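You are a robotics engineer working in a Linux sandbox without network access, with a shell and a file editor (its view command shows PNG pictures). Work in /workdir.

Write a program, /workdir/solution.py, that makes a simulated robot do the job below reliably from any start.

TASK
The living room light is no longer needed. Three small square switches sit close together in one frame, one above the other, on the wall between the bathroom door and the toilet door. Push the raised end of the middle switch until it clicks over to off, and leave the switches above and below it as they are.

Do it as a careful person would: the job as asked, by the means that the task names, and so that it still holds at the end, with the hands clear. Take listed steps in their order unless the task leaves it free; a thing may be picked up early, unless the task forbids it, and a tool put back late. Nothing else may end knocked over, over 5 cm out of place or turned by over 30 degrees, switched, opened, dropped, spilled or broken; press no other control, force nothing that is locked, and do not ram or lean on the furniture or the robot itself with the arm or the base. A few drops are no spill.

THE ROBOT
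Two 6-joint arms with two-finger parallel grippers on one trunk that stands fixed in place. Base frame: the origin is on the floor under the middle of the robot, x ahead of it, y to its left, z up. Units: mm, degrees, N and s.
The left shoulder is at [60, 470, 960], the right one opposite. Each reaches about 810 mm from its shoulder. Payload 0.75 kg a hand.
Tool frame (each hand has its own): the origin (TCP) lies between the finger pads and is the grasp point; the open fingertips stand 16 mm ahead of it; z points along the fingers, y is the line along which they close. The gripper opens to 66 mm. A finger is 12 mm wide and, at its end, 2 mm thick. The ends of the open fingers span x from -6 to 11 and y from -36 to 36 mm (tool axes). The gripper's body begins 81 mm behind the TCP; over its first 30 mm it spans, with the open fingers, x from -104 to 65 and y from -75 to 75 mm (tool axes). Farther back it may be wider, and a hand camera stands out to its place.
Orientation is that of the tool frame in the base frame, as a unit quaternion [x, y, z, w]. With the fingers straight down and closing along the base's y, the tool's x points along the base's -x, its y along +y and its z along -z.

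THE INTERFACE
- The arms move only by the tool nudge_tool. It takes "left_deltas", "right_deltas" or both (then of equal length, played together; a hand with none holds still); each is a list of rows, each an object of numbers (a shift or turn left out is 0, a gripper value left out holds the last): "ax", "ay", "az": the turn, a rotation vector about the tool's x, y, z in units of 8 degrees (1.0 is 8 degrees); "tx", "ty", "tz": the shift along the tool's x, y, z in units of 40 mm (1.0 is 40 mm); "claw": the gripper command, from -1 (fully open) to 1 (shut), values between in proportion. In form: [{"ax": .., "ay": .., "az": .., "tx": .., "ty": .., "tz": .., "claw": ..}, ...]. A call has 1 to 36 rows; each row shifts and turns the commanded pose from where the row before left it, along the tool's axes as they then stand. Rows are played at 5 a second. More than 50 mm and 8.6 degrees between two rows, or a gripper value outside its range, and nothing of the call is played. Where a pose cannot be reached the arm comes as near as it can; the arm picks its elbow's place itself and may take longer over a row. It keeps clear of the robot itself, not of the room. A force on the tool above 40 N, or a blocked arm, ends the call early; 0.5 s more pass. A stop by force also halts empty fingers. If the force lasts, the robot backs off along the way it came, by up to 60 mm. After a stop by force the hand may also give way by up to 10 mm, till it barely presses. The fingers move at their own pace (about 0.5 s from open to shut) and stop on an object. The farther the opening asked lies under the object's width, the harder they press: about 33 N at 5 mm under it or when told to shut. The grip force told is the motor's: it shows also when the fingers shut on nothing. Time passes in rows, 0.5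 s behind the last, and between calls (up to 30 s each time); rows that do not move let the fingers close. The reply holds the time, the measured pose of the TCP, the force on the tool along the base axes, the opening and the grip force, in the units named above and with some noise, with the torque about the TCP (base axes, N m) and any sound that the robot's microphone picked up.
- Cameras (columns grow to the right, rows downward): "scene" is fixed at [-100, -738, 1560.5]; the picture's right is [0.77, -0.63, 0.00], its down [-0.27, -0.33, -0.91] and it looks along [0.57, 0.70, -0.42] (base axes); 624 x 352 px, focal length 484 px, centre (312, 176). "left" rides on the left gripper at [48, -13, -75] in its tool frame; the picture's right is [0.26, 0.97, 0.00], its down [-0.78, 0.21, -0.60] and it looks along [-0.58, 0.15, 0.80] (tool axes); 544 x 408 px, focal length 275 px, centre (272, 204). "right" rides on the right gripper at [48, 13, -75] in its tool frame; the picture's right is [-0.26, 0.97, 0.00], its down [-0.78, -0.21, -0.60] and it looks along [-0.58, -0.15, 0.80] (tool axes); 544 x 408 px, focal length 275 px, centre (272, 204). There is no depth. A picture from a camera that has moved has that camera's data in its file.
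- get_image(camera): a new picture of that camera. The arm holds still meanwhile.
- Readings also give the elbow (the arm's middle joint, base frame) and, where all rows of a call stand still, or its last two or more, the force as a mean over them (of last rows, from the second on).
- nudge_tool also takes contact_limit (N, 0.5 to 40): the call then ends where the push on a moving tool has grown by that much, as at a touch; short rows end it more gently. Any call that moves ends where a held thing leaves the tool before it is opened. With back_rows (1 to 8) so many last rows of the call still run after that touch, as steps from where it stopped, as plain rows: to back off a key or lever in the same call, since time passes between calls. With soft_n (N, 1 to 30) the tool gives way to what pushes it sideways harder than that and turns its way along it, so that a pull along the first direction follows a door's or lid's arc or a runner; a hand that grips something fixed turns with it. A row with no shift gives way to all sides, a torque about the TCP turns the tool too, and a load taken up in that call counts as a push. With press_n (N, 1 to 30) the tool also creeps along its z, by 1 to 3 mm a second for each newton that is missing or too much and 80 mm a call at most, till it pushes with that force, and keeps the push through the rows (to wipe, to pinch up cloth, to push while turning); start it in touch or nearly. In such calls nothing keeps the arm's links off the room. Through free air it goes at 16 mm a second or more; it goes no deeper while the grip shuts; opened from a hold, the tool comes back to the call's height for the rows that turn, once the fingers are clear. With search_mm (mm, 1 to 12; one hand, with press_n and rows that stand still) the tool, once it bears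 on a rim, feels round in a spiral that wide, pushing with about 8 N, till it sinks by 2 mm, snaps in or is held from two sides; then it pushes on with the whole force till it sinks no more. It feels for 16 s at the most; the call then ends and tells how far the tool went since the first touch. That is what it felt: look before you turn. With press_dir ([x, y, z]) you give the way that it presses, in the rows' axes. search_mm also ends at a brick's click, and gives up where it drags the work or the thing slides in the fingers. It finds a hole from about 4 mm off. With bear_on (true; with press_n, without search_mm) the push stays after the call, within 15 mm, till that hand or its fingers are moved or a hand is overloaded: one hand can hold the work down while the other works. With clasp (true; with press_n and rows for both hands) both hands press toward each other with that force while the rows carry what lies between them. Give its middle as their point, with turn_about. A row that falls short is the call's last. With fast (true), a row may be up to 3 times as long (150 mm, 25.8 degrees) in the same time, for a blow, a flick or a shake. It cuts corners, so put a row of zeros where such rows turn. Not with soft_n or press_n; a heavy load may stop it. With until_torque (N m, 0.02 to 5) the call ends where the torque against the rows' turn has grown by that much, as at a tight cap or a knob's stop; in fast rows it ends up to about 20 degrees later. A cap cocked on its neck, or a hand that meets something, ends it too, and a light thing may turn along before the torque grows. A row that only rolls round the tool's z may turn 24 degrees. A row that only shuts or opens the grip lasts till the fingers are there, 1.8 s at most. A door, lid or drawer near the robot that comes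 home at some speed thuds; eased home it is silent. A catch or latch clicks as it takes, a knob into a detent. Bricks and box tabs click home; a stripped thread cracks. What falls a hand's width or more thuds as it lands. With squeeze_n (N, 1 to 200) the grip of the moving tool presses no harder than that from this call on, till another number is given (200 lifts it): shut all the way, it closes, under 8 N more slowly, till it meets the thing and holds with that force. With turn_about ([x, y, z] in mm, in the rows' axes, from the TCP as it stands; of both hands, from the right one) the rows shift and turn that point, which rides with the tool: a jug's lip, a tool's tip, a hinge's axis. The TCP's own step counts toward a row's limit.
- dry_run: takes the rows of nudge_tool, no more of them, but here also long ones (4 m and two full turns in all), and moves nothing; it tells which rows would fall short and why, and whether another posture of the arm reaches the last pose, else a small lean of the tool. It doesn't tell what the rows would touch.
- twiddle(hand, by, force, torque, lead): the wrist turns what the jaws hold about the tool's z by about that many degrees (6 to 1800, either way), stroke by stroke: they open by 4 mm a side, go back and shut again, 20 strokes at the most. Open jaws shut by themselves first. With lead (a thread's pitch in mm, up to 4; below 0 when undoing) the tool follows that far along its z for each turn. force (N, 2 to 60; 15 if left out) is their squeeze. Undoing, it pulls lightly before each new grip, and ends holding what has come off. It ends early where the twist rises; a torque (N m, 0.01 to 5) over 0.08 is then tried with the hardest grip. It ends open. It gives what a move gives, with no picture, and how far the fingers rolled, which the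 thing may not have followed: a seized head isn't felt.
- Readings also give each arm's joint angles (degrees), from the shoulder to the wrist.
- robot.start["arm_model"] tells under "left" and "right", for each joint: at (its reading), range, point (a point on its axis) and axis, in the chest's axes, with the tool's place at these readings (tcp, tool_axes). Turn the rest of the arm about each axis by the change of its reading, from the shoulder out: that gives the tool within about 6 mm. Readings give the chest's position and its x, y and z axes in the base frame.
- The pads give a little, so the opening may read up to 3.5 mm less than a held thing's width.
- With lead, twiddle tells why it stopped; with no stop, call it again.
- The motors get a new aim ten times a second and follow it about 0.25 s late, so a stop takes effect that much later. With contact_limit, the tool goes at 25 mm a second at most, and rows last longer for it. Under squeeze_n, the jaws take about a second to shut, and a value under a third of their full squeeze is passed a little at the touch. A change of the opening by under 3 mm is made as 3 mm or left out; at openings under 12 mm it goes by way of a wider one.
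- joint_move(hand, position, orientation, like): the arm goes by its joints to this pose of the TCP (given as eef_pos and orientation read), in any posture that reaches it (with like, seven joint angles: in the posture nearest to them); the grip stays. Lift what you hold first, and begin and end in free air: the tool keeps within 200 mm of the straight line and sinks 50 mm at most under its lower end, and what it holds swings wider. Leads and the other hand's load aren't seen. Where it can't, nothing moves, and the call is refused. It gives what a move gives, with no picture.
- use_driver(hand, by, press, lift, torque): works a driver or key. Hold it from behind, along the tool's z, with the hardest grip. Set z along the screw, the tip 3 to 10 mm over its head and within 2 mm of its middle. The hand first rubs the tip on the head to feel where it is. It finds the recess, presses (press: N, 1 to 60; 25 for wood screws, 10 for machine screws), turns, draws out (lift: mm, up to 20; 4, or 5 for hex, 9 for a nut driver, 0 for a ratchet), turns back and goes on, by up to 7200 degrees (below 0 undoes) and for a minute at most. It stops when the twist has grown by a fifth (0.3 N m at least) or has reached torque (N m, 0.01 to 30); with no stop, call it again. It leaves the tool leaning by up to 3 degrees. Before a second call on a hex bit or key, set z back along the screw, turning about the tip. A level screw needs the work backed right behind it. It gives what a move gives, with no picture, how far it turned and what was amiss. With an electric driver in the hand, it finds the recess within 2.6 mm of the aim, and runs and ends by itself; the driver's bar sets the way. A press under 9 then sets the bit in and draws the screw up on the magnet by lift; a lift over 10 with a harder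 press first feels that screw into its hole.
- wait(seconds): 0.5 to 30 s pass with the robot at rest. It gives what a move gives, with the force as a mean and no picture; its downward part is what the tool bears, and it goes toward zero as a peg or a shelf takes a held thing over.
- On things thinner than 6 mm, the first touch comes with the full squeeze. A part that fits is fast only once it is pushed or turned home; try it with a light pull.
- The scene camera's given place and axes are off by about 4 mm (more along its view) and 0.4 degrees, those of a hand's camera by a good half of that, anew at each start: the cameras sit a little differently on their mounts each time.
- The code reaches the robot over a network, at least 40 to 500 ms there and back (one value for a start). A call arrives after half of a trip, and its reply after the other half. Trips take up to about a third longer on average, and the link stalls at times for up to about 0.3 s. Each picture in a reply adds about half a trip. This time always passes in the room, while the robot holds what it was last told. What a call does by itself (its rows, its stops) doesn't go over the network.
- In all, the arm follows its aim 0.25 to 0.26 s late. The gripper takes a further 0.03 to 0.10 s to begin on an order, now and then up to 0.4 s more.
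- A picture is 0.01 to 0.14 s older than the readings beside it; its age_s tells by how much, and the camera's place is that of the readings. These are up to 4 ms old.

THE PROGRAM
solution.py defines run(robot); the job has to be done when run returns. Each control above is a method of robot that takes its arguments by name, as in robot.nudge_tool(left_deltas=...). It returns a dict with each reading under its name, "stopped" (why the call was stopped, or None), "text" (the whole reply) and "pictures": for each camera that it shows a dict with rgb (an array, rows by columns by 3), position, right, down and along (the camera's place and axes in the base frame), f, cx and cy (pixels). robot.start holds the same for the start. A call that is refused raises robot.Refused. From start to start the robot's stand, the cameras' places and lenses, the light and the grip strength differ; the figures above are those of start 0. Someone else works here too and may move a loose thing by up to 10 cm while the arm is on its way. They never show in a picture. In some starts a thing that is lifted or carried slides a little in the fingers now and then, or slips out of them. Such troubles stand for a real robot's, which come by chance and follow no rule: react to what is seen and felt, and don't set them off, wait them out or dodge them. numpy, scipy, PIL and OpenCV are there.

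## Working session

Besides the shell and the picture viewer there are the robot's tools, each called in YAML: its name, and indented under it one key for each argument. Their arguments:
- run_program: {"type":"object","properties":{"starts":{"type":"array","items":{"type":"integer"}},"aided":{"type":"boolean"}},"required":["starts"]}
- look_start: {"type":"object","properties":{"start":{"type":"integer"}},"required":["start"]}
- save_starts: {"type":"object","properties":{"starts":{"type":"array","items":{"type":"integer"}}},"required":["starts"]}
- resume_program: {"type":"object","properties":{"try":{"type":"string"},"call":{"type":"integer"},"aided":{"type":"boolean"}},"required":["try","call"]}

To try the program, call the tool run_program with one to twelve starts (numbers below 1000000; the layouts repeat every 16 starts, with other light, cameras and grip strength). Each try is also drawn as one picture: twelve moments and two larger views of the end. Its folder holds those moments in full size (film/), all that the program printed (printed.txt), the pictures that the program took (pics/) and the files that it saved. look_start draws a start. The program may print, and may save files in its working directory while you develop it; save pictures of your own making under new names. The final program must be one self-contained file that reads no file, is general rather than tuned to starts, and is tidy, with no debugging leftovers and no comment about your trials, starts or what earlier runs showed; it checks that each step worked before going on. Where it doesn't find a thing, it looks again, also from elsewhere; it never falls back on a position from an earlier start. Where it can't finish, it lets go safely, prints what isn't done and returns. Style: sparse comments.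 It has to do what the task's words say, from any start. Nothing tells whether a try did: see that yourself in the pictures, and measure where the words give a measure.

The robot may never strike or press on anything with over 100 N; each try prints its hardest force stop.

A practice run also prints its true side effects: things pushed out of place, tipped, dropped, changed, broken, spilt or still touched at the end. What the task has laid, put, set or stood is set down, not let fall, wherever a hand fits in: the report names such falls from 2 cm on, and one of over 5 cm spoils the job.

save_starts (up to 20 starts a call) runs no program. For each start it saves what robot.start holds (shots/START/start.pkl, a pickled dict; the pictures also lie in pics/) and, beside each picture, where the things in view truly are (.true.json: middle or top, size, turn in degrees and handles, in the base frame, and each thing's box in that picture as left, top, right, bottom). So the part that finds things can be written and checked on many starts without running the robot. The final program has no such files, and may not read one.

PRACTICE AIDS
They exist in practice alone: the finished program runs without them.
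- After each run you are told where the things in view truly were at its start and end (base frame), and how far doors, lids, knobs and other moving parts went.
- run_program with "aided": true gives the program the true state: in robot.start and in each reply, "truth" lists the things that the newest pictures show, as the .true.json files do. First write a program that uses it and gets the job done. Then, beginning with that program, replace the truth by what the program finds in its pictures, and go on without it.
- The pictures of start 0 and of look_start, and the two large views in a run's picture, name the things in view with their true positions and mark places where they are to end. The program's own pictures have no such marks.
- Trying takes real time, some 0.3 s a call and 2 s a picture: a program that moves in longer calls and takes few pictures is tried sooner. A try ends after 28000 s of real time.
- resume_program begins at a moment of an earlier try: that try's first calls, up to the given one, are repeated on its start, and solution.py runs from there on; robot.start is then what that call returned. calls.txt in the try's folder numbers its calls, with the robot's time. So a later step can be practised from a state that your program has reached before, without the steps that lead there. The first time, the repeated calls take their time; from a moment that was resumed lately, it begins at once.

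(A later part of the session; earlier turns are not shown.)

run_program:
  starts: [1001,2018,3035,4052,5069,6086,7103,8120,9137,10154,11171,12188]

```text
start 1001: the program ran to its end; ended at 33 s after 22 calls; force stops 0; side effects: none; picture: runs/009_start1001/film.png
truly, at the start (base frame, mm): living room light switch middle [614.0, -45.0, 1142.0], turned to 4.5 degrees (shut -4.0, open 4.0)
truly, at the end (base frame, mm): living room light switch middle [614.0, -45.0, 1142.0], turned to -4.5 degrees (shut -4.0, open 4.0); toilet fan switch middle [614.0, -45.0, 1071.0], turned to -4.5 degrees (shut -4.0, open 4.0); toilet room light switch middle [614.0, -45.0, 1213.0], turned to 4.5 degrees (shut -4.0, open 4.0)
truly, parts that move: living room light switch turns from -4 (shut) to 4 (open) degrees: 4.5 at the start, -4.5 to 4.5 on the way, -4.5 at the end; toilet fan switch turns from -4 (shut) to 4 (open) degrees: -4.5 at the start, -4.5 to -4.5 on the way, -4.5 at the end; toilet room light switch turns from -4 (shut) to 4 (open) degrees: 4.5 at the start, 4.5 to 4.5 on the way, 4.5 at the end
Done: the middle switch went over to off and the other two stand as before.

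start 2018: the program ran to its end; ended at 45 s after 25 calls; force stops 0; side effects: none; picture: runs/009_start2018/film.png
truly, at the start (base frame, mm): living room light switch middle [564.0, 5.0, 1142.0], turned to 4.5 degrees (shut -4.0, open 4.0)
truly, at the end (base frame, mm): living room light switch middle [564.0, 5.0, 1142.0], turned to -4.5 degrees (shut -4.0, open 4.0); toilet fan switch middle [564.0, 5.0, 1071.0], turned to -4.5 degrees (shut -4.0, open 4.0); toilet room light switch middle [564.0, 5.0, 1213.0], turned to 4.5 degrees (shut -4.0, open 4.0)
truly, parts that move: living room light switch turns from -4 (shut) to 4 (open) degrees: 4.5 at the start, -4.5 to 4.5 on the way, -4.5 at the end; toilet fan switch turns from -4 (shut) to 4 (open) degrees: -4.5 at the start, -4.5 to -4.5 on the way, -4.5 at the end; toilet room light switch turns from -4 (shut) to 4 (open) degrees: 4.5 at the start, 4.5 to 4.5 on the way, 4.5 at the end
Done: the middle switch went over to off and the other two stand as before.

start 3035: the program ran to its end; ended at 36 s after 22 calls; force stops 0; side effects: none; picture: runs/009_start3035/film.png
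truly, at the start (base frame, mm): living room light switch middle [564.0, 5.0, 1142.0], turned to 4.5 degrees (shut -4.0, open 4.0)
truly, at the end (base frame, mm): living room light switch middle [564.0, 5.0, 1142.0], turned to -4.5 degrees (shut -4.0, open 4.0); toilet fan switch middle [564.0, 5.0, 1071.0], turned to -4.5 degrees (shut -4.0, open 4.0); toilet room light switch middle [564.0, 5.0, 1213.0], turned to 4.5 degrees (shut -4.0, open 4.0)
truly, parts that move: living room light switch turns from -4 (shut) to 4 (open) degrees: 4.5 at the start, -4.5 to 4.5 on the way, -4.5 at the end; toilet fan switch turns from -4 (shut) to 4 (open) degrees: -4.5 at the start, -4.5 to -4.5 on the way, -4.5 at the end; toilet room light switch turns from -4 (shut) to 4 (open) degrees: 4.5 at the start, 4.5 to 4.5 on the way, 4.5 at the end
Done: the middle switch went over to off and the other two stand as before.

start 4052: the program ran to its end; ended at 35 s after 22 calls; force stops 0; side effects: none; picture: runs/009_start4052/film.png
truly, at the start (base frame, mm): living room light switch middle [514.0, 5.0, 1142.0], turned to 4.5 degrees (shut -4.0, open 4.0)
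truly, at the end (base frame, mm): living room light switch middle [514.0, 5.0, 1142.0], turned to -4.5 degrees (shut -4.0, open 4.0); toilet fan switch middle [514.0, 5.0, 1071.0], turned to -4.5 degrees (shut -4.0, open 4.0); toilet room light switch middle [514.0, 5.0, 1213.0], turned to 4.5 degrees (shut -4.0, open 4.0)
truly, parts that move: living room light switch turns from -4 (shut) to 4 (open) degrees: 4.5 at the start, -4.5 to 4.5 on the way, -4.5 at the end; toilet fan switch turns from -4 (shut) to 4 (open) degrees: -4.5 at the start, -4.5 to -4.5 on the way, -4.5 at the end; toilet room light switch turns from -4 (shut) to 4 (open) degrees: 4.5 at the start, 4.5 to 4.5 on the way, 4.5 at the end
Done: the middle switch went over to off and the other two stand as before.

start 5069: the program ran to its end; ended at 37 s after 22 calls; force stops 0; side effects: none; picture: runs/009_start5069/film.png
truly, at the start (base frame, mm): living room light switch middle [514.0, 5.0, 1142.0], turned to 4.5 degrees (shut -4.0, open 4.0)
truly, at the end (base frame, mm): living room light switch middle [514.0, 5.0, 1142.0], turned to -4.5 degrees (shut -4.0, open 4.0); toilet fan switch middle [514.0, 5.0, 1071.0], turned to -4.5 degrees (shut -4.0, open 4.0); toilet room light switch middle [514.0, 5.0, 1213.0], turned to 4.5 degrees (shut -4.0, open 4.0)
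truly, parts that move: living room light switch turns from -4 (shut) to 4 (open) degrees: 4.5 at the start, -4.5 to 4.5 on the way, -4.5 at the end; toilet fan switch turns from -4 (shut) to 4 (open) degrees: -4.5 at the start, -4.5 to -4.5 on the way, -4.5 at the end; toilet room light switch turns from -4 (shut) to 4 (open) degrees: 4.5 at the start, 4.5 to 4.5 on the way, 4.5 at the end
Done: the middle switch went over to off and the other two stand as before.

start 6086: the program ran to its end; ended at 37 s after 21 calls; force stops 0; side effects: none; picture: runs/009_start6086/film.png
truly, at the start (base frame, mm): living room light switch middle [614.0, -45.0, 1142.0], turned to 4.5 degrees (shut -4.0, open 4.0)
truly, at the end (base frame, mm): living room light switch middle [614.0, -45.0, 1142.0], turned to -4.5 degrees (shut -4.0, open 4.0); toilet fan switch middle [614.0, -45.0, 1071.0], turned to -4.5 degrees (shut -4.0, open 4.0); toilet room light switch middle [614.0, -45.0, 1213.0], turned to 4.5 degrees (shut -4.0, open 4.0)
truly, parts that move: living room light switch turns from -4 (shut) to 4 (open) degrees: 4.5 at the start, -4.5 to 4.5 on the way, -4.5 at the end; toilet fan switch turns from -4 (shut) to 4 (open) degrees: -4.5 at the start, -4.5 to -4.5 on the way, -4.5 at the end; toilet room light switch turns from -4 (shut) to 4 (open) degrees: 4.5 at the start, 4.5 to 4.5 on the way, 4.5 at the end
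Done: the middle switch went over to off and the other two stand as before.

start 7103: the program ran to its end; ended at 35 s after 21 calls; force stops 0; side effects: none; picture: runs/009_start7103/film.png
truly, at the start (base frame, mm): living room light switch middle [564.0, 5.0, 1142.0], turned to 4.5 degrees (shut -4.0, open 4.0)
truly, at the end (base frame, mm): living room light switch middle [564.0, 5.0, 1142.0], turned to -4.5 degrees (shut -4.0, open 4.0); toilet fan switch middle [564.0, 5.0, 1071.0], turned to -4.5 degrees (shut -4.0, open 4.0); toilet room light switch middle [564.0, 5.0, 1213.0], turned to 4.5 degrees (shut -4.0, open 4.0)
truly, parts that move: living room light switch turns from -4 (shut) to 4 (open) degrees: 4.5 at the start, -4.5 to 4.5 on the way, -4.5 at the end; toilet fan switch turns from -4 (shut) to 4 (open) degrees: -4.5 at the start, -4.5 to -4.5 on the way, -4.5 at the end; toilet room light switch turns from -4 (shut) to 4 (open) degrees: 4.5 at the start, 4.5 to 4.5 on the way, 4.5 at the end
Done: the middle switch went over to off and the other two stand as before.

start 8120: the program ran to its end; ended at 36 s after 22 calls; force stops 0; side effects: none; picture: runs/009_start8120/film.png
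truly, at the start (base frame, mm): living room light switch middle [564.0, 5.0, 1142.0], turned to 4.5 degrees (shut -4.0, open 4.0)
truly, at the end (base frame, mm): living room light switch middle [564.0, 5.0, 1142.0], turned to -4.5 degrees (shut -4.0, open 4.0); toilet fan switch middle [564.0, 5.0, 1071.0], turned to -4.5 degrees (shut -4.0, open 4.0); toilet room light switch middle [564.0, 5.0, 1213.0], turned to 4.5 degrees (shut -4.0, open 4.0)
truly, parts that move: living room light switch turns from -4 (shut) to 4 (open) degrees: 4.5 at the start, -4.5 to 4.5 on the way, -4.5 at the end; toilet fan switch turns from -4 (shut) to 4 (open) degrees: -4.5 at the start, -4.5 to -4.5 on the way, -4.5 at the end; toilet room light switch turns from -4 (shut) to 4 (open) degrees: 4.5 at the start, 4.5 to 4.5 on the way, 4.5 at the end
Done: the middle switch went over to off and the other two stand as before.

start 9137: the program ran to its end; ended at 38 s after 24 calls; force stops 0; side effects: none; picture: runs/009_start9137/film.png
truly, at the start (base frame, mm): living room light switch middle [514.0, 5.0, 1142.0], turned to 4.5 degrees (shut -4.0, open 4.0)
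truly, at the end (base frame, mm): living room light switch middle [514.0, 5.0, 1142.0], turned to -4.5 degrees (shut -4.0, open 4.0); toilet fan switch middle [514.0, 5.0, 1071.0], turned to -4.5 degrees (shut -4.0, open 4.0); toilet room light switch middle [514.0, 5.0, 1213.0], turned to 4.5 degrees (shut -4.0, open 4.0)
truly, parts that move: living room light switch turns from -4 (shut) to 4 (open) degrees: 4.5 at the start, -4.5 to 4.5 on the way, -4.5 at the end; toilet fan switch turns from -4 (shut) to 4 (open) degrees: -4.5 at the start, -4.5 to -4.5 on the way, -4.5 at the end; toilet room light switch turns from -4 (shut) to 4 (open) degrees: 4.5 at the start, 4.5 to 4.5 on the way, 4.5 at the end
Done: the middle switch went over to off and the other two stand as before.

start 10154: the program ran to its end; ended at 36 s after 22 calls; force stops 0; side effects: none; picture: runs/009_start10154/film.png
truly, at the start (base frame, mm): living room light switch middle [514.0, 5.0, 1142.0], turned to 4.5 degrees (shut -4.0, open 4.0)
truly, at the end (base frame, mm): living room light switch middle [514.0, 5.0, 1142.0], turned to -4.5 degrees (shut -4.0, open 4.0); toilet fan switch middle [514.0, 5.0, 1071.0], turned to -4.5 degrees (shut -4.0, open 4.0); toilet room light switch middle [514.0, 5.0, 1213.0], turned to 4.5 degrees (shut -4.0, open 4.0)
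truly, parts that move: living room light switch turns from -4 (shut) to 4 (open) degrees: 4.5 at the start, -4.5 to 4.5 on the way, -4.5 at the end; toilet fan switch turns from -4 (shut) to 4 (open) degrees: -4.5 at the start, -4.5 to -4.5 on the way, -4.5 at the end; toilet room light switch turns from -4 (shut) to 4 (open) degrees: 4.5 at the start, 4.5 to 4.5 on the way, 4.5 at the end
Done: the middle switch went over to off and the other two stand as before.

start 11171: the program ran to its end; ended at 42 s after 23 calls; force stops 0; side effects: none; picture: runs/009_start11171/film.png
truly, at the start (base frame, mm): living room light switch middle [614.0, -45.0, 1142.0], turned to 4.5 degrees (shut -4.0, open 4.0)
truly, at the end (base frame, mm): living room light switch middle [614.0, -45.0, 1142.0], turned to -4.5 degrees (shut -4.0, open 4.0); toilet fan switch middle [614.0, -45.0, 1071.0], turned to -4.5 degrees (shut -4.0, open 4.0); toilet room light switch middle [614.0, -45.0, 1213.0], turned to 4.5 degrees (shut -4.0, open 4.0)
truly, parts that move: living room light switch turns from -4 (shut) to 4 (open) degrees: 4.5 at the start, -4.5 to 4.5 on the way, -4.5 at the end; toilet fan switch turns from -4 (shut) to 4 (open) degrees: -4.5 at the start, -4.5 to -4.5 on the way, -4.5 at the end; toilet room light switch turns from -4 (shut) to 4 (open) degrees: 4.5 at the start, 4.5 to 4.5 on the way, 4.5 at the end
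Done: the middle switch went over to off and the other two stand as before.

start 12188: the program ran to its end; ended at 33 s after 21 calls; force stops 0; side effects: none; picture: runs/009_start12188/film.png
truly, at the start (base frame, mm): living room light switch middle [614.0, -45.0, 1142.0], turned to 4.5 degrees (shut -4.0, open 4.0)
truly, at the end (base frame, mm): living room light switch middle [614.0, -45.0, 1142.0], turned to -4.5 degrees (shut -4.0, open 4.0); toilet fan switch middle [614.0, -45.0, 1071.0], turned to -4.5 degrees (shut -4.0, open 4.0); toilet room light switch middle [614.0, -45.0, 1213.0], turned to 4.5 degrees (shut -4.0, open 4.0)
truly, parts that move: living room light switch turns from -4 (shut) to 4 (open) degrees: 4.5 at the start, -4.5 to 4.5 on the way, -4.5 at the end; toilet fan switch turns from -4 (shut) to 4 (open) degrees: -4.5 at the start, -4.5 to -4.5 on the way, -4.5 at the end; toilet room light switch turns from -4 (shut) to 4 (open) degrees: 4.5 at the start, 4.5 to 4.5 on the way, 4.5 at the end
Done: the middle switch went over to off and the other two stand as before.
```

```bash
cd /workdir && ls runs | tail -20 && wc -l solution.py && cat solution.py
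```

```text
006_start3
006_start5
007_start1
007_start2
007_start9
008_start6
008_start7
008_start8
009_start1001
009_start10154
009_start11171
009_start12188
009_start2018
009_start3035
009_start4052
009_start5069
009_start6086
009_start7103
009_start8120
009_start9137
364 solution.py
"""Switches off the middle one of three wall switches with the shut fingers of the right hand.

The arm's readings can be centimetres off, so every aim is taken from the hand camera.
"""
from collections import namedtuple

import cv2
import numpy as np
from scipy.ndimage import map_coordinates
from scipy.optimize import least_squares
from scipy.spatial.transform import Rotation as Rot

# A three-gang rocker switch, in mm. Its axes: into the wall, left, up.
PITCH = 71.0
HALF = 26.3
FACE = 3.5
LEVER = 17.0

# What the fingers hide in the hand camera's picture.
OPEN_FINGERS = [[(0, 258), (55, 250), (180, 155), (200, 185), (175, 408), (0, 408)],
                [(345, 108), (544, 112), (544, 408), (470, 408), (350, 160)]]
SHUT_FINGERS = [[(0, 270), (55, 232), (130, 220), (262, 131), (280, 131), (380, 166),
                 (440, 148), (490, 185), (544, 340), (544, 408), (0, 408)]]
FINGERTIP = np.array([8.0, 0.0, 16.0])

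CLEAR_X = 320.0
LOOKOUTS = [(-280, 1125), (-130, 1125), (-280, 1255), (-280, 995), (-280, 1385), (0, 1160)]
YAW = 22.0
MAX_PUSH = 25.0

# Rockers count from the bottom; a tilt is above zero where the lower end stands out.
# support is the share of each face's four edges that the picture shows.
Panel = namedtuple("Panel", "centre axes tilts support")


class Unfinished(Exception):
    pass


class View:
    """A hand camera's picture, prepared for finding faint edges."""

    def __init__(self, picture, hidden):
        self.position = np.array(picture["position"], float)
        f = picture["f"]
        lens = np.array([[f, 0, picture["cx"] - 0.5], [0, f, picture["cy"] - 0.5], [0, 0, 1]])
        self.matrix = lens @ np.array([picture[k] for k in ("right", "down", "along")], float)
        grey = np.asarray(picture["rgb"], np.float32).mean(axis=2)
        self.light = cv2.GaussianBlur(np.log(grey + 8), (0, 0), 0.8)
        self.free = np.zeros(grey.shape, np.float32)
        self.free[2:-2, 2:-2] = 1
        cv2.fillPoly(self.free, [np.array(p, np.int32) for p in hidden], 0)

    def project(self, points):
        q = (points - self.position) @ self.matrix.T
        return q[..., :2] / np.maximum(q[..., 2:], 1e-3)

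    def edges_along(self, direction):
        """How clearly each pixel lies on an edge that runs this way in the room, 0 to 1."""
        gx, gy = (cv2.Sobel(self.light, cv2.CV_32F, i, 1 - i) / 8 for i in (1, 0))
        v, u = np.indices(gx.shape)
        far = self.matrix @ direction
        tx, ty = far[0] - u * far[2], far[1] - v * far[2]
        size = np.hypot(tx, ty) + 1e-6
        along = cv2.GaussianBlur(((gx * tx + gy * ty) / size) ** 2, (0, 0), 1.2)
        across = cv2.GaussianBlur(((gx * ty - gy * tx) / size) ** 2, (0, 0), 1.2)
        clear = np.clip((across - 3 * along) / (across + along + 0.008 ** 2), 0, 1)
        return np.where(self.free > 0, clear, 0.2).astype(np.float32)


def sample(image, pixels):
    return map_coordinates(image, [pixels[..., 1], pixels[..., 0]], order=1)


def shifted(image, rows, columns):
    return np.roll(image, (-rows, -columns), axis=(0, 1))


def turned(axes, about, degrees):
    return axes @ Rot.from_euler(about, degrees, degrees=True).as_matrix()


def candidates(view, near, axes, deep, wide):
    """Places round `near` where three plain squares stand one above the other."""
    cell = 2.0
    half, pitch = round(HALF / cell), round(PITCH / cell)
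    rim = pitch + half + 4
    n = round(wide / cell) + rim
    leans = range(-6, 7, 2)
    edges = [view.edges_along(axes[:, 2]), view.edges_along(axes[:, 1])]
    distance, left, up = (near - view.position) @ axes
    span = np.arange(rim - n, n - rim) * cell
    aside = np.hypot(left + span, up + span[:, None])
    low, high = max(distance - deep, 60.0), max(distance + deep, 70.0)
    found = []
    for depth in np.geomspace(low, high, 2 + int(np.log(high / low) / 0.04)):
        corner = near + axes @ [depth - distance, -n * cell, -n * cell]
        warp = view.matrix @ np.c_[axes[:, 1] * cell, axes[:, 2] * cell, corner - view.position]
        upright, level = (cv2.warpPerspective(e, warp, (2 * n, 2 * n), borderValue=0.2,
                                              flags=cv2.INTER_LINEAR | cv2.WARP_INVERSE_MAP) for e in edges)
        inside = cv2.blur(upright + level, (2 * half - 9, 2 * half - 9))
        upright = cv2.blur(cv2.dilate(upright, np.ones((1, 3))), (1, 2 * half - 3))
        level = cv2.blur(cv2.dilate(level, np.ones((3, 1))), (2 * half - 3, 1))
        sides = shifted(upright, 0, half) + shifted(upright, 0, -half)
        ends = shifted(level, half, 0) + shifted(level, -half, 0)
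        square = np.sqrt(np.maximum(sides * ends, 0)) / 2 - inside
        loose = cv2.dilate(square, np.ones((3, 3)))
        scores = np.array([square + shifted(loose, pitch, k) + shifted(loose, -pitch, -k) for k in leans])
        # At a grazing view, any clutter looks like squares.
        scores = scores[:, rim:-rim, rim:-rim] / 3 * (aside < 1.9 * depth)
        k, row, column = np.unravel_index(scores.argmax(), scores.shape)
        found.append((scores.max(), corner + axes @ [FACE, (column + rim) * cell, (row + rim) * cell],
                      turned(axes, "x", -np.degrees(np.arctan2(leans[k], pitch)))))
    found.sort(key=lambda c: -c[0])
    return [c[1:] for c in found[:5] if c[0] > 0.2]


def face_points(centre, axes, tilts, rocker, left, up):
    angle = np.radians(tilts)[rocker]
    local = np.broadcast_arrays(up * np.sin(angle) - FACE * np.cos(angle), left,
                                up * np.cos(angle) + FACE * np.sin(angle) + (rocker - 1) * PITCH)
    return centre + np.stack(local, axis=-1) @ axes.T


def outline():
    """Marks round the three faces: rocker, edge, outward direction and place along the edge."""
    rocker, edge, along = np.meshgrid(range(3), range(4), np.linspace(-22, 22, 12), indexing="ij")
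    out = np.array([(1, 0), (-1, 0), (0, 1), (0, -1)])[edge.ravel()]
    return rocker.ravel(), (4 * rocker + edge).ravel(), out, along.ravel()


def profiles(view, pose, middle, reach):
    """Brightness slopes along short lines that lead outward, `middle` mm from each face's centre."""
    rocker, _, out, along = outline()
    outward = middle + np.linspace(-reach, reach, 61)[:, None]
    sideways = along[:, None, None] * middle / HALF + np.linspace(-2, 2, 7)
    dy, dz = out.T[:, :, None, None]
    grid = view.project(face_points(*pose, rocker[:, None, None],
                                    dy * outward + abs(dz) * sideways, dz * outward + abs(dy) * sideways))
    tangent = grid[:, 30, -1] - grid[:, 30, 0]
    normal = tangent[:, ::-1] * [1, -1] / (np.linalg.norm(tangent, axis=1, keepdims=True) + 1e-9)
    step = np.abs(np.sum((grid[:, 31, 3] - grid[:, 30, 3]) * normal, axis=1)) + 1e-9
    slope = np.abs(np.gradient(sample(view.light, grid).mean(axis=2), axis=1)) / step[:, None]
    return grid[:, :, 3], normal, slope, sample(view.free, grid).min(axis=(1, 2)) > 0.99


def find_outline(view, pose, reach):
    """Takes the first edge met going outward from each face, as the shadows lie beyond it."""
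    _, _, plain, free = profiles(view, pose, HALF / 2, 3)
    grain = np.median(plain[free]) if free.any() else 1.0
    pixels, normal, slope, free = profiles(view, pose, HALF, reach)
    floor = np.maximum(max(0.007, 6 * grain), 0.2 * slope.max(axis=1, keepdims=True))
    inner = slope[:, 1:-1]
    peak = (inner >= slope[:, :-2]) & (inner > slope[:, 2:]) & (inner > floor)
    return pixels[np.arange(len(peak)), peak.argmax(axis=1) + 1], normal, free & peak.any(axis=1)


def fit_panel(view, centre, axes):
    """Fits the three faces to the picture: their common pose and the tilt of each."""
    rocker, edge, out, along = outline()
    left, up = (out * HALF + np.abs(out[:, ::-1]) * along[:, None]).T

    def pose(x):
        return centre + x[:3], turned(axes, "xyz", x[3:6]), x[6:9]

    def misses(x):
        # Each edge has an offset of its own, since its bevel may be lit or in shade.
        at = view.project(face_points(*pose(x), rocker, left, up))
        return np.sum((at - marks) * normal, axis=1) + x[9:][edge]

    def cost(x):
        m = misses(x)[seen] / blur
        return np.r_[np.sign(m) * np.sqrt(np.log1p(m * m)), x[3:6] / 4, x[6:9] / 5, x[9:] / 0.5]

    x = np.zeros(21)
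    for reach, blur in ((8, 2.5), (6, 1.5), (4, 1.0), (3, 0.6), (3, 0.5)):
        marks, normal, seen = find_outline(view, pose(x), reach)
        x = least_squares(cost, x, max_nfev=25).x
    good = seen & (np.abs(misses(x)) < 1.0)
    return Panel(*pose(x), good.reshape(3, 4, -1).mean(axis=2))


def find_panel(view, near, axes, deep, wide):
    panels = [fit_panel(view, *c) for c in [(near, axes)] + candidates(view, near, axes, deep, wide)]
    return max(panels, key=lambda p: p.support.mean())


def shown(panel, rockers, share):
    """Whether so many rockers show that share of their outline."""
    return np.sum(panel.support.mean(axis=1) >= share) >= rockers


def find_fingertip(view, arm):
    """Where the camera sees the shut fingers' dark point, in the tool frame."""
    expected = view.project(arm.position + arm.axes @ FINGERTIP)
    spots = expected + np.stack(np.meshgrid(np.arange(-20, 21), np.arange(-20, 21)), axis=-1).reshape(-1, 2)
    contrast = []
    for flank in ((-1, 0.65), (1, 0.38)):
        line = spots[:, None] + np.arange(4, 36, 2)[:, None] * flank
        contrast.append(np.mean(sample(view.light, line - [0, 1.5]) - sample(view.light, line + [0, 1.5]), axis=1))
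    score = np.min(contrast, axis=0)
    if score.max() < 0.15:
        return FINGERTIP
    ray = arm.axes.T @ np.linalg.solve(view.matrix, np.r_[spots[score.argmax()], 1])
    eye = arm.axes.T @ (view.position - arm.position)
    return eye + ray * (FINGERTIP[2] - eye[2]) / ray[2]


class Arm:
    """The right arm. `aim` is its commanded position, which the soft joints trail."""

    def __init__(self, robot):
        self.robot = robot
        self.tip = FINGERTIP
        self.clicked = False
        self.note(robot.start)
        self.aim, self.aim_axes = self.position, self.axes

    def note(self, reply):
        self.position = np.array(reply["right_eef_pos"], float)
        self.axes = Rot.from_quat(reply["right_orientation"]).as_matrix()
        self.force = np.array(reply["right_force"], float)
        self.opening = reply["right_opening"]
        self.clicked |= "click" in str(reply.get("heard", ""))

    def fingertip(self):
        return self.position + self.axes @ self.tip

    def move(self, position, axes=None, step=30.0, claw=None):
        """Goes there in a straight line; tells whether it arrived."""
        axes = self.aim_axes if axes is None else axes
        turn = Rot.from_matrix(self.aim_axes.T @ axes).as_rotvec(degrees=True)
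        shift = position - self.aim
        n = int(np.clip(np.ceil(max(np.linalg.norm(shift) / step, np.linalg.norm(turn) / 6.5)), 1, 35))
        rows = []
        for i in range(n):
            frame = self.aim_axes @ Rot.from_rotvec(turn * i / n, degrees=True).as_matrix()
            values = np.r_[frame.T @ shift / 40, turn / 8] / n
            rows.append(dict(zip(("tx", "ty", "tz", "ax", "ay", "az"), values.tolist())))
        if claw is not None:
            rows.append({"claw": claw})
        reply = self.robot.nudge_tool(right_deltas=rows)
        self.note(reply)
        arrived = (not reply["stopped"] and np.linalg.norm(self.position - position) < 45
                   and Rot.from_matrix(self.axes.T @ axes).magnitude() < np.radians(8))
        self.aim, self.aim_axes = (position, axes) if arrived else (self.position, self.axes)
        return arrived

    def look(self):
        picture = self.robot.get_image(camera="right")["pictures"]["right"]
        return View(picture, SHUT_FINGERS if self.opening < 10 else OPEN_FINGERS)


def facing(wall, yaw):
    """Tool axes that point at the wall, with the camera to the right of the fingers."""
    return turned(wall, "z", yaw) @ np.array([[0, 0, 1], [-1, 0, 0], [0, -1, 0]])


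def search(arm):
    """Finds the switches while the hand stays well back from the wall."""
    ahead = np.eye(3)
    for y, z in LOOKOUTS:
        lookout = np.array([CLEAR_X, y, z])
        if not arm.move(lookout, facing(ahead, 0), claw=-1.0):
            continue
        guess = find_panel(arm.look(), lookout + [290, 220, 0], ahead, 220, 350)
        if not shown(guess, 2, 0.6):
            continue
        # A finger may have hidden a rocker, so look again with all three in the open.
        axes = facing(guess.axes, YAW)
        arm.move(guess.centre - axes[:, 2] * (guess.centre[0] - CLEAR_X) / axes[0, 2], axes, claw=1.0)
        view = arm.look()
        panel = find_panel(view, guess.centre, guess.axes, 60, 100)
        if arm.opening < 10 and shown(panel, 3, 0.6):
            arm.tip = find_fingertip(view, arm)
            return panel
    raise Unfinished("the three switches were not found")


def inspect(arm, panel):
    """Looks from close by and from the side until the tilt of each rocker is plain."""
    for distance, yaw in ((125, YAW), (150, YAW + 10), (115, YAW - 10), (180, YAW)):
        axes = facing(panel.axes, yaw)
        arm.move(panel.centre - distance * axes[:, 2], axes)
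        seen = find_panel(arm.look(), panel.centre, panel.axes, 30, 35)
        if shown(seen, 3, 0.5):
            panel = seen
            if np.all(np.abs(seen.tilts) > 2.5) and seen.support[1, :2].mean() >= 0.4:
                return panel
    raise Unfinished("it could not be seen which way the switches stand")


def line_up(arm, panel):
    """Steers the fingertip to just before the middle rocker's raised end; gives that spot, or None."""
    tilts, axes = panel.tilts, facing(panel.axes, YAW)
    lag = np.zeros(3)

    def advance(gap):
        spot = face_points(panel.centre, panel.axes, tilts, 1, 0.0, -np.sign(tilts[1]) * LEVER)
        arrived = arm.move(spot - gap * axes[:, 2] - axes @ arm.tip + lag, axes, step=gap / 3)
        return spot if arrived else None

    # Each correction rides on a step forward, because joints that reverse let the hand sag.
    for gap in (70, 42, 20):
        if advance(gap) is None:
            return None
        lag = arm.aim - arm.position
        seen = find_panel(arm.look(), panel.centre, panel.axes, 15, 20)
        if not shown(seen, 3, 0.2) or seen.support.mean() < 0.3:
            return None
        panel = seen
    spot = advance(8)
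    if spot is None:
        return None
    _, aside, above = panel.axes.T @ (arm.fingertip() - spot)
    return spot if abs(aside) < 12 and abs(above) < 5 else None


def push(arm, spot, wall):
    """Pushes in small steps until the click, and no farther than a rocker can go."""
    inward = wall[:, 0]
    resting = arm.force
    arm.clicked = False
    for _ in range(16):
        moved = arm.move(arm.aim + 2.0 * inward)
        depth, aside, above = wall.T @ (arm.fingertip() - spot)
        astray = abs(aside) > 18 or abs(above) > 9
        if arm.clicked or not moved or astray or depth > 12 or (resting - arm.force) @ inward > MAX_PUSH:
            return


def back_off(arm, wall):
    # The lift makes up for the sag, which would carry the fingers toward the switch below.
    arm.move(arm.aim + wall @ [-20, 0, 18], step=6)
    arm.move(arm.aim + wall @ [-45, -15, 0])


def switch_off(arm):
    panel = inspect(arm, search(arm))
    before = np.sign(panel.tilts)
    for _ in range(4):
        spot = line_up(arm, panel)
        if spot is not None:
            push(arm, spot, panel.axes)
        back_off(arm, panel.axes)
        panel = inspect(arm, panel)
        changed = np.sign(panel.tilts) != before
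        if changed[0] or changed[2]:
            raise Unfinished("a neighbouring switch no longer stands as it did")
        if changed[1]:
            return
    raise Unfinished("the middle switch did not go over")


def run(robot):
    arm = Arm(robot)
    try:
        switch_off(arm)
        print("Done: the middle switch went over to off and the other two stand as before.")
    except (Unfinished, robot.Refused) as reason:
        heard = " A click was heard." if arm.clicked else ""
        print(f"Not done: {reason}.{heard}")
    if arm.aim[0] > CLEAR_X + 1:
        arm.move(arm.aim - arm.aim_axes[:, 2] * min(arm.aim[0] - CLEAR_X, 150))
```

```bash
cd /workdir && ls runs/009_start1001 && cat runs/009_start1001/printed.txt
```

```text
calls.txt
film
film.png
pics
printed.txt
solution.py
Done: the middle switch went over to off and the other two stand as before.
```

View /workdir/runs/009_start1001/film.png

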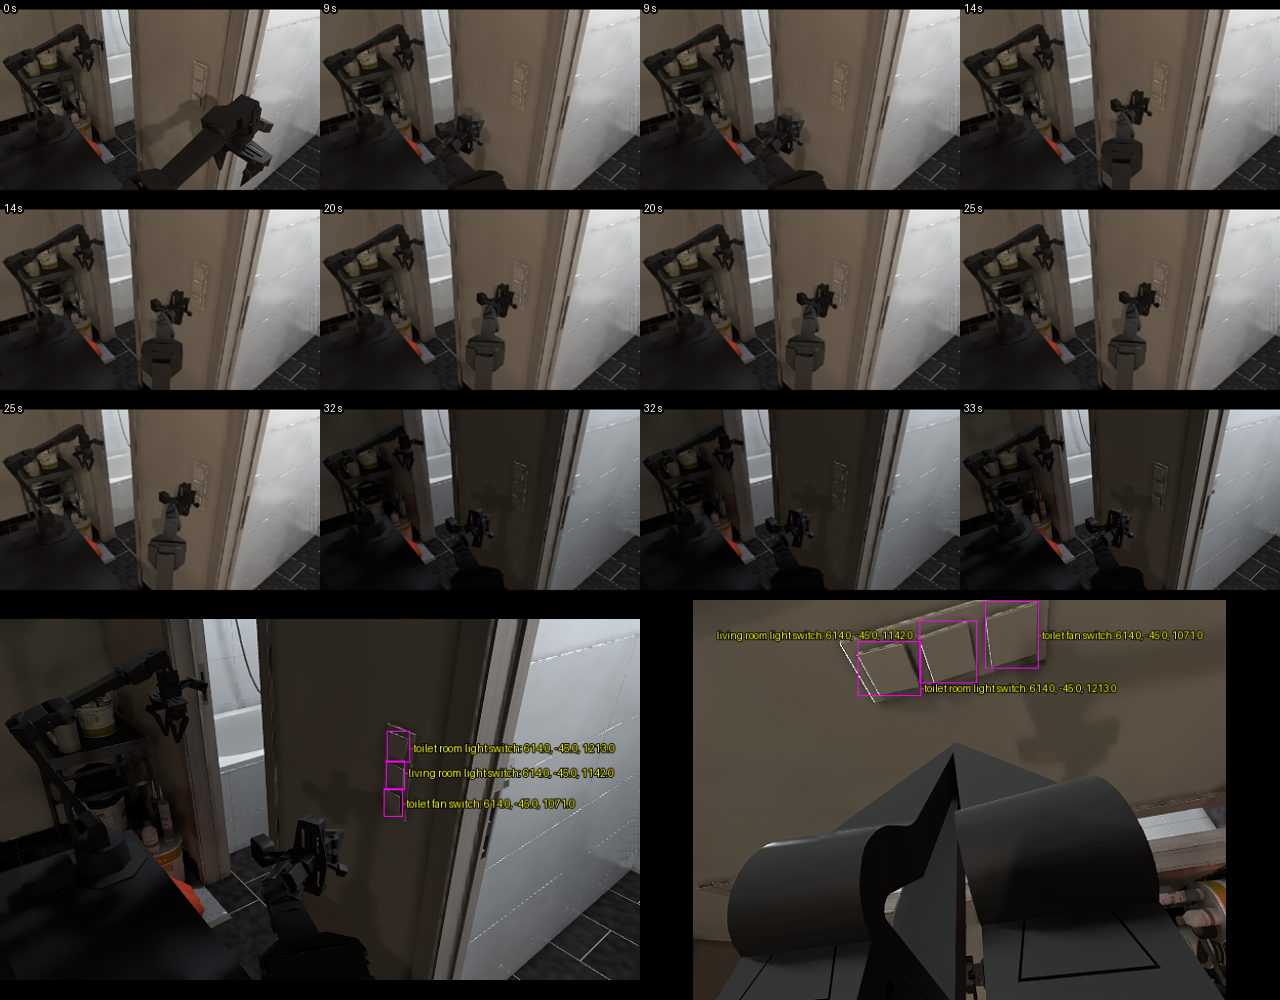

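```bash
cd /workdir && cmp solution.py runs/009_start1001/solution.py && echo same && cat runs/009_start1001/calls.txt | cut -c1-200
```

```text
same
1 4.6 s nudge_tool
2 4.7 s get_image
3 8.6 s nudge_tool
4 8.7 s get_image
5 11.7 s nudge_tool
6 11.8 s get_image
7 14.3 s nudge_tool
8 14.4 s get_image
9 16.8 s nudge_tool
10 16.9 s get_image
11 20.1 s nudge_tool
12 20.2 s get_image
13 22.9 s nudge_tool
14 23.7 s nudge_tool
15 24.5 s nudge_tool
16 25.3 s nudge_tool
17 26.1 s nudge_tool
18 27.6 s nudge_tool
19 28.6 s nudge_tool
20 29.6 s nudge_tool
21 29.7 s get_image
22 32.5 s nudge_tool
```

run_program:
  starts: [20013,21030,22047,23064,24081,25098,26115,27132,28149,29166,30183,31200]
  aided: false

```text
start 20013: the program ran to its end; ended at 41 s after 23 calls; force stops 0; side effects: none; picture: runs/010_start20013/film.png
truly, at the start (base frame, mm): living room light switch middle [514.0, 5.0, 1142.0], turned to 4.5 degrees (shut -4.0, open 4.0)
truly, at the end (base frame, mm): living room light switch middle [514.0, 5.0, 1142.0], turned to -4.5 degrees (shut -4.0, open 4.0); toilet fan switch middle [514.0, 5.0, 1071.0], turned to -4.5 degrees (shut -4.0, open 4.0); toilet room light switch middle [514.0, 5.0, 1213.0], turned to 4.5 degrees (shut -4.0, open 4.0)
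truly, parts that move: living room light switch turns from -4 (shut) to 4 (open) degrees: 4.5 at the start, -4.5 to 4.5 on the way, -4.5 at the end; toilet fan switch turns from -4 (shut) to 4 (open) degrees: -4.5 at the start, -4.5 to -4.5 on the way, -4.5 at the end; toilet room light switch turns from -4 (shut) to 4 (open) degrees: 4.5 at the start, 4.5 to 4.5 on the way, 4.5 at the end
Done: the middle switch went over to off and the other two stand as before.

start 21030: the program ran to its end; ended at 40 s after 22 calls; force stops 0; side effects: none; picture: runs/010_start21030/film.png
truly, at the start (base frame, mm): living room light switch middle [614.0, -45.0, 1142.0], turned to 4.5 degrees (shut -4.0, open 4.0)
truly, at the end (base frame, mm): living room light switch middle [614.0, -45.0, 1142.0], turned to -4.5 degrees (shut -4.0, open 4.0); toilet fan switch middle [614.0, -45.0, 1071.0], turned to -4.5 degrees (shut -4.0, open 4.0); toilet room light switch middle [614.0, -45.0, 1213.0], turned to 4.5 degrees (shut -4.0, open 4.0)
truly, parts that move: living room light switch turns from -4 (shut) to 4 (open) degrees: 4.5 at the start, -4.5 to 4.5 on the way, -4.5 at the end; toilet fan switch turns from -4 (shut) to 4 (open) degrees: -4.5 at the start, -4.5 to -4.5 on the way, -4.5 at the end; toilet room light switch turns from -4 (shut) to 4 (open) degrees: 4.5 at the start, 4.5 to 4.5 on the way, 4.5 at the end
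Done: the middle switch went over to off and the other two stand as before.

start 22047: the program ran to its end; ended at 37 s after 21 calls; force stops 0; side effects: none; picture: runs/010_start22047/film.png
truly, at the start (base frame, mm): living room light switch middle [564.0, 5.0, 1142.0], turned to 4.5 degrees (shut -4.0, open 4.0)
truly, at the end (base frame, mm): living room light switch middle [564.0, 5.0, 1142.0], turned to -4.5 degrees (shut -4.0, open 4.0); toilet fan switch middle [564.0, 5.0, 1071.0], turned to -4.5 degrees (shut -4.0, open 4.0); toilet room light switch middle [564.0, 5.0, 1213.0], turned to 4.5 degrees (shut -4.0, open 4.0)
truly, parts that move: living room light switch turns from -4 (shut) to 4 (open) degrees: 4.5 at the start, -4.5 to 4.5 on the way, -4.5 at the end; toilet fan switch turns from -4 (shut) to 4 (open) degrees: -4.5 at the start, -4.5 to -4.5 on the way, -4.5 at the end; toilet room light switch turns from -4 (shut) to 4 (open) degrees: 4.5 at the start, 4.5 to 4.5 on the way, 4.5 at the end
Done: the middle switch went over to off and the other two stand as before.

start 23064: the program ran to its end; ended at 39 s after 23 calls; force stops 0; side effects: none; picture: runs/010_start23064/film.png
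truly, at the start (base frame, mm): living room light switch middle [564.0, 5.0, 1142.0], turned to 4.5 degrees (shut -4.0, open 4.0)
truly, at the end (base frame, mm): living room light switch middle [564.0, 5.0, 1142.0], turned to -4.5 degrees (shut -4.0, open 4.0); toilet fan switch middle [564.0, 5.0, 1071.0], turned to -4.5 degrees (shut -4.0, open 4.0); toilet room light switch middle [564.0, 5.0, 1213.0], turned to 4.5 degrees (shut -4.0, open 4.0)
truly, parts that move: living room light switch turns from -4 (shut) to 4 (open) degrees: 4.5 at the start, -4.5 to 4.5 on the way, -4.5 at the end; toilet fan switch turns from -4 (shut) to 4 (open) degrees: -4.5 at the start, -4.5 to -4.5 on the way, -4.5 at the end; toilet room light switch turns from -4 (shut) to 4 (open) degrees: 4.5 at the start, 4.5 to 4.5 on the way, 4.5 at the end
Done: the middle switch went over to off and the other two stand as before.

start 24081: the program ran to its end; ended at 45 s after 23 calls; force stops 0; side effects: none; picture: runs/010_start24081/film.png
truly, at the start (base frame, mm): living room light switch middle [514.0, 5.0, 1142.0], turned to 4.5 degrees (shut -4.0, open 4.0)
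truly, at the end (base frame, mm): living room light switch middle [514.0, 5.0, 1142.0], turned to -4.5 degrees (shut -4.0, open 4.0); toilet fan switch middle [514.0, 5.0, 1071.0], turned to -4.5 degrees (shut -4.0, open 4.0); toilet room light switch middle [514.0, 5.0, 1213.0], turned to 4.5 degrees (shut -4.0, open 4.0)
truly, parts that move: living room light switch turns from -4 (shut) to 4 (open) degrees: 4.5 at the start, -4.5 to 4.5 on the way, -4.5 at the end; toilet fan switch turns from -4 (shut) to 4 (open) degrees: -4.5 at the start, -4.5 to -4.5 on the way, -4.5 at the end; toilet room light switch turns from -4 (shut) to 4 (open) degrees: 4.5 at the start, 4.5 to 4.5 on the way, 4.5 at the end
Done: the middle switch went over to off and the other two stand as before.

start 25098: the program ran to its end; ended at 36 s after 24 calls; force stops 0; side effects: none; picture: runs/010_start25098/film.png
truly, at the start (base frame, mm): living room light switch middle [514.0, 5.0, 1142.0], turned to 4.5 degrees (shut -4.0, open 4.0)
truly, at the end (base frame, mm): living room light switch middle [514.0, 5.0, 1142.0], turned to -4.5 degrees (shut -4.0, open 4.0); toilet fan switch middle [514.0, 5.0, 1071.0], turned to -4.5 degrees (shut -4.0, open 4.0); toilet room light switch middle [514.0, 5.0, 1213.0], turned to 4.5 degrees (shut -4.0, open 4.0)
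truly, parts that move: living room light switch turns from -4 (shut) to 4 (open) degrees: 4.5 at the start, -4.5 to 4.5 on the way, -4.5 at the end; toilet fan switch turns from -4 (shut) to 4 (open) degrees: -4.5 at the start, -4.5 to -4.5 on the way, -4.5 at the end; toilet room light switch turns from -4 (shut) to 4 (open) degrees: 4.5 at the start, 4.5 to 4.5 on the way, 4.5 at the end
Done: the middle switch went over to off and the other two stand as before.

start 26115: the program ran to its end; ended at 35 s after 22 calls; force stops 0; side effects: none; picture: runs/010_start26115/film.png
truly, at the start (base frame, mm): living room light switch middle [614.0, -45.0, 1142.0], turned to 4.5 degrees (shut -4.0, open 4.0)
truly, at the end (base frame, mm): living room light switch middle [614.0, -45.0, 1142.0], turned to -4.5 degrees (shut -4.0, open 4.0); toilet fan switch middle [614.0, -45.0, 1071.0], turned to -4.5 degrees (shut -4.0, open 4.0); toilet room light switch middle [614.0, -45.0, 1213.0], turned to 4.5 degrees (shut -4.0, open 4.0)
truly, parts that move: living room light switch turns from -4 (shut) to 4 (open) degrees: 4.5 at the start, -4.5 to 4.5 on the way, -4.5 at the end; toilet fan switch turns from -4 (shut) to 4 (open) degrees: -4.5 at the start, -4.5 to -4.5 on the way, -4.5 at the end; toilet room light switch turns from -4 (shut) to 4 (open) degrees: 4.5 at the start, 4.5 to 4.5 on the way, 4.5 at the end
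Done: the middle switch went over to off and the other two stand as before.

start 27132: the program ran to its end; ended at 39 s after 23 calls; force stops 0; side effects: none; picture: runs/010_start27132/film.png
truly, at the start (base frame, mm): living room light switch middle [614.0, -45.0, 1142.0], turned to 4.5 degrees (shut -4.0, open 4.0)
truly, at the end (base frame, mm): living room light switch middle [614.0, -45.0, 1142.0], turned to -4.5 degrees (shut -4.0, open 4.0); toilet fan switch middle [614.0, -45.0, 1071.0], turned to -4.5 degrees (shut -4.0, open 4.0); toilet room light switch middle [614.0, -45.0, 1213.0], turned to 4.5 degrees (shut -4.0, open 4.0)
truly, parts that move: living room light switch turns from -4 (shut) to 4 (open) degrees: 4.5 at the start, -4.5 to 4.5 on the way, -4.5 at the end; toilet fan switch turns from -4 (shut) to 4 (open) degrees: -4.5 at the start, -4.5 to -4.5 on the way, -4.5 at the end; toilet room light switch turns from -4 (shut) to 4 (open) degrees: 4.5 at the start, 4.5 to 4.5 on the way, 4.5 at the end
Done: the middle switch went over to off and the other two stand as before.

start 28149: the program ran to its end; ended at 43 s after 23 calls; force stops 0; side effects: none; picture: runs/010_start28149/film.png
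truly, at the start (base frame, mm): living room light switch middle [564.0, 5.0, 1142.0], turned to 4.5 degrees (shut -4.0, open 4.0)
truly, at the end (base frame, mm): living room light switch middle [564.0, 5.0, 1142.0], turned to -4.5 degrees (shut -4.0, open 4.0); toilet fan switch middle [564.0, 5.0, 1071.0], turned to -4.5 degrees (shut -4.0, open 4.0); toilet room light switch middle [564.0, 5.0, 1213.0], turned to 4.5 degrees (shut -4.0, open 4.0)
truly, parts that move: living room light switch turns from -4 (shut) to 4 (open) degrees: 4.5 at the start, -4.5 to 4.5 on the way, -4.5 at the end; toilet room light switch turns from -4 (shut) to 4 (open) degrees: 4.5 at the start, 4.5 to 4.5 on the way, 4.5 at the end; toilet fan switch turns from -4 (shut) to 4 (open) degrees: -4.5 at the start, -4.5 to -4.5 on the way, -4.5 at the end
Done: the middle switch went over to off and the other two stand as before.

start 29166: the program ran to its end; ended at 43 s after 24 calls; force stops 0; side effects: none; picture: runs/010_start29166/film.png
truly, at the start (base frame, mm): living room light switch middle [564.0, 5.0, 1142.0], turned to 4.5 degrees (shut -4.0, open 4.0)
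truly, at the end (base frame, mm): living room light switch middle [564.0, 5.0, 1142.0], turned to -4.5 degrees (shut -4.0, open 4.0); toilet fan switch middle [564.0, 5.0, 1071.0], turned to -4.5 degrees (shut -4.0, open 4.0); toilet room light switch middle [564.0, 5.0, 1213.0], turned to 4.5 degrees (shut -4.0, open 4.0)
truly, parts that move: living room light switch turns from -4 (shut) to 4 (open) degrees: 4.5 at the start, -4.5 to 4.5 on the way, -4.5 at the end; toilet fan switch turns from -4 (shut) to 4 (open) degrees: -4.5 at the start, -4.5 to -4.5 on the way, -4.5 at the end; toilet room light switch turns from -4 (shut) to 4 (open) degrees: 4.5 at the start, 4.5 to 4.5 on the way, 4.5 at the end
Done: the middle switch went over to off and the other two stand as before.

start 30183: the program ran to its end; ended at 44 s after 22 calls; force stops 0; side effects: none; picture: runs/010_start30183/film.png
truly, at the start (base frame, mm): living room light switch middle [514.0, 5.0, 1142.0], turned to 4.5 degrees (shut -4.0, open 4.0)
truly, at the end (base frame, mm): living room light switch middle [514.0, 5.0, 1142.0], turned to -4.5 degrees (shut -4.0, open 4.0); toilet fan switch middle [514.0, 5.0, 1071.0], turned to -4.5 degrees (shut -4.0, open 4.0); toilet room light switch middle [514.0, 5.0, 1213.0], turned to 4.5 degrees (shut -4.0, open 4.0)
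truly, parts that move: living room light switch turns from -4 (shut) to 4 (open) degrees: 4.5 at the start, -4.5 to 4.5 on the way, -4.5 at the end; toilet fan switch turns from -4 (shut) to 4 (open) degrees: -4.5 at the start, -4.5 to -4.5 on the way, -4.5 at the end; toilet room light switch turns from -4 (shut) to 4 (open) degrees: 4.5 at the start, 4.5 to 4.5 on the way, 4.5 at the end
Done: the middle switch went over to off and the other two stand as before.

start 31200: the program ran to its end; ended at 36 s after 21 calls; force stops 0; side effects: none; picture: runs/010_start31200/film.png
truly, at the start (base frame, mm): living room light switch middle [614.0, -45.0, 1142.0], turned to 4.5 degrees (shut -4.0, open 4.0)
truly, at the end (base frame, mm): living room light switch middle [614.0, -45.0, 1142.0], turned to -4.5 degrees (shut -4.0, open 4.0); toilet fan switch middle [614.0, -45.0, 1071.0], turned to -4.5 degrees (shut -4.0, open 4.0); toilet room light switch middle [614.0, -45.0, 1213.0], turned to 4.5 degrees (shut -4.0, open 4.0)
truly, parts that move: living room light switch turns from -4 (shut) to 4 (open) degrees: 4.5 at the start, -4.5 to 4.5 on the way, -4.5 at the end; toilet room light switch turns from -4 (shut) to 4 (open) degrees: 4.5 at the start, 4.5 to 4.5 on the way, 4.5 at the end; toilet fan switch turns from -4 (shut) to 4 (open) degrees: -4.5 at the start, -4.5 to -4.5 on the way, -4.5 at the end
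Done: the middle switch went over to off and the other two stand as before.
```

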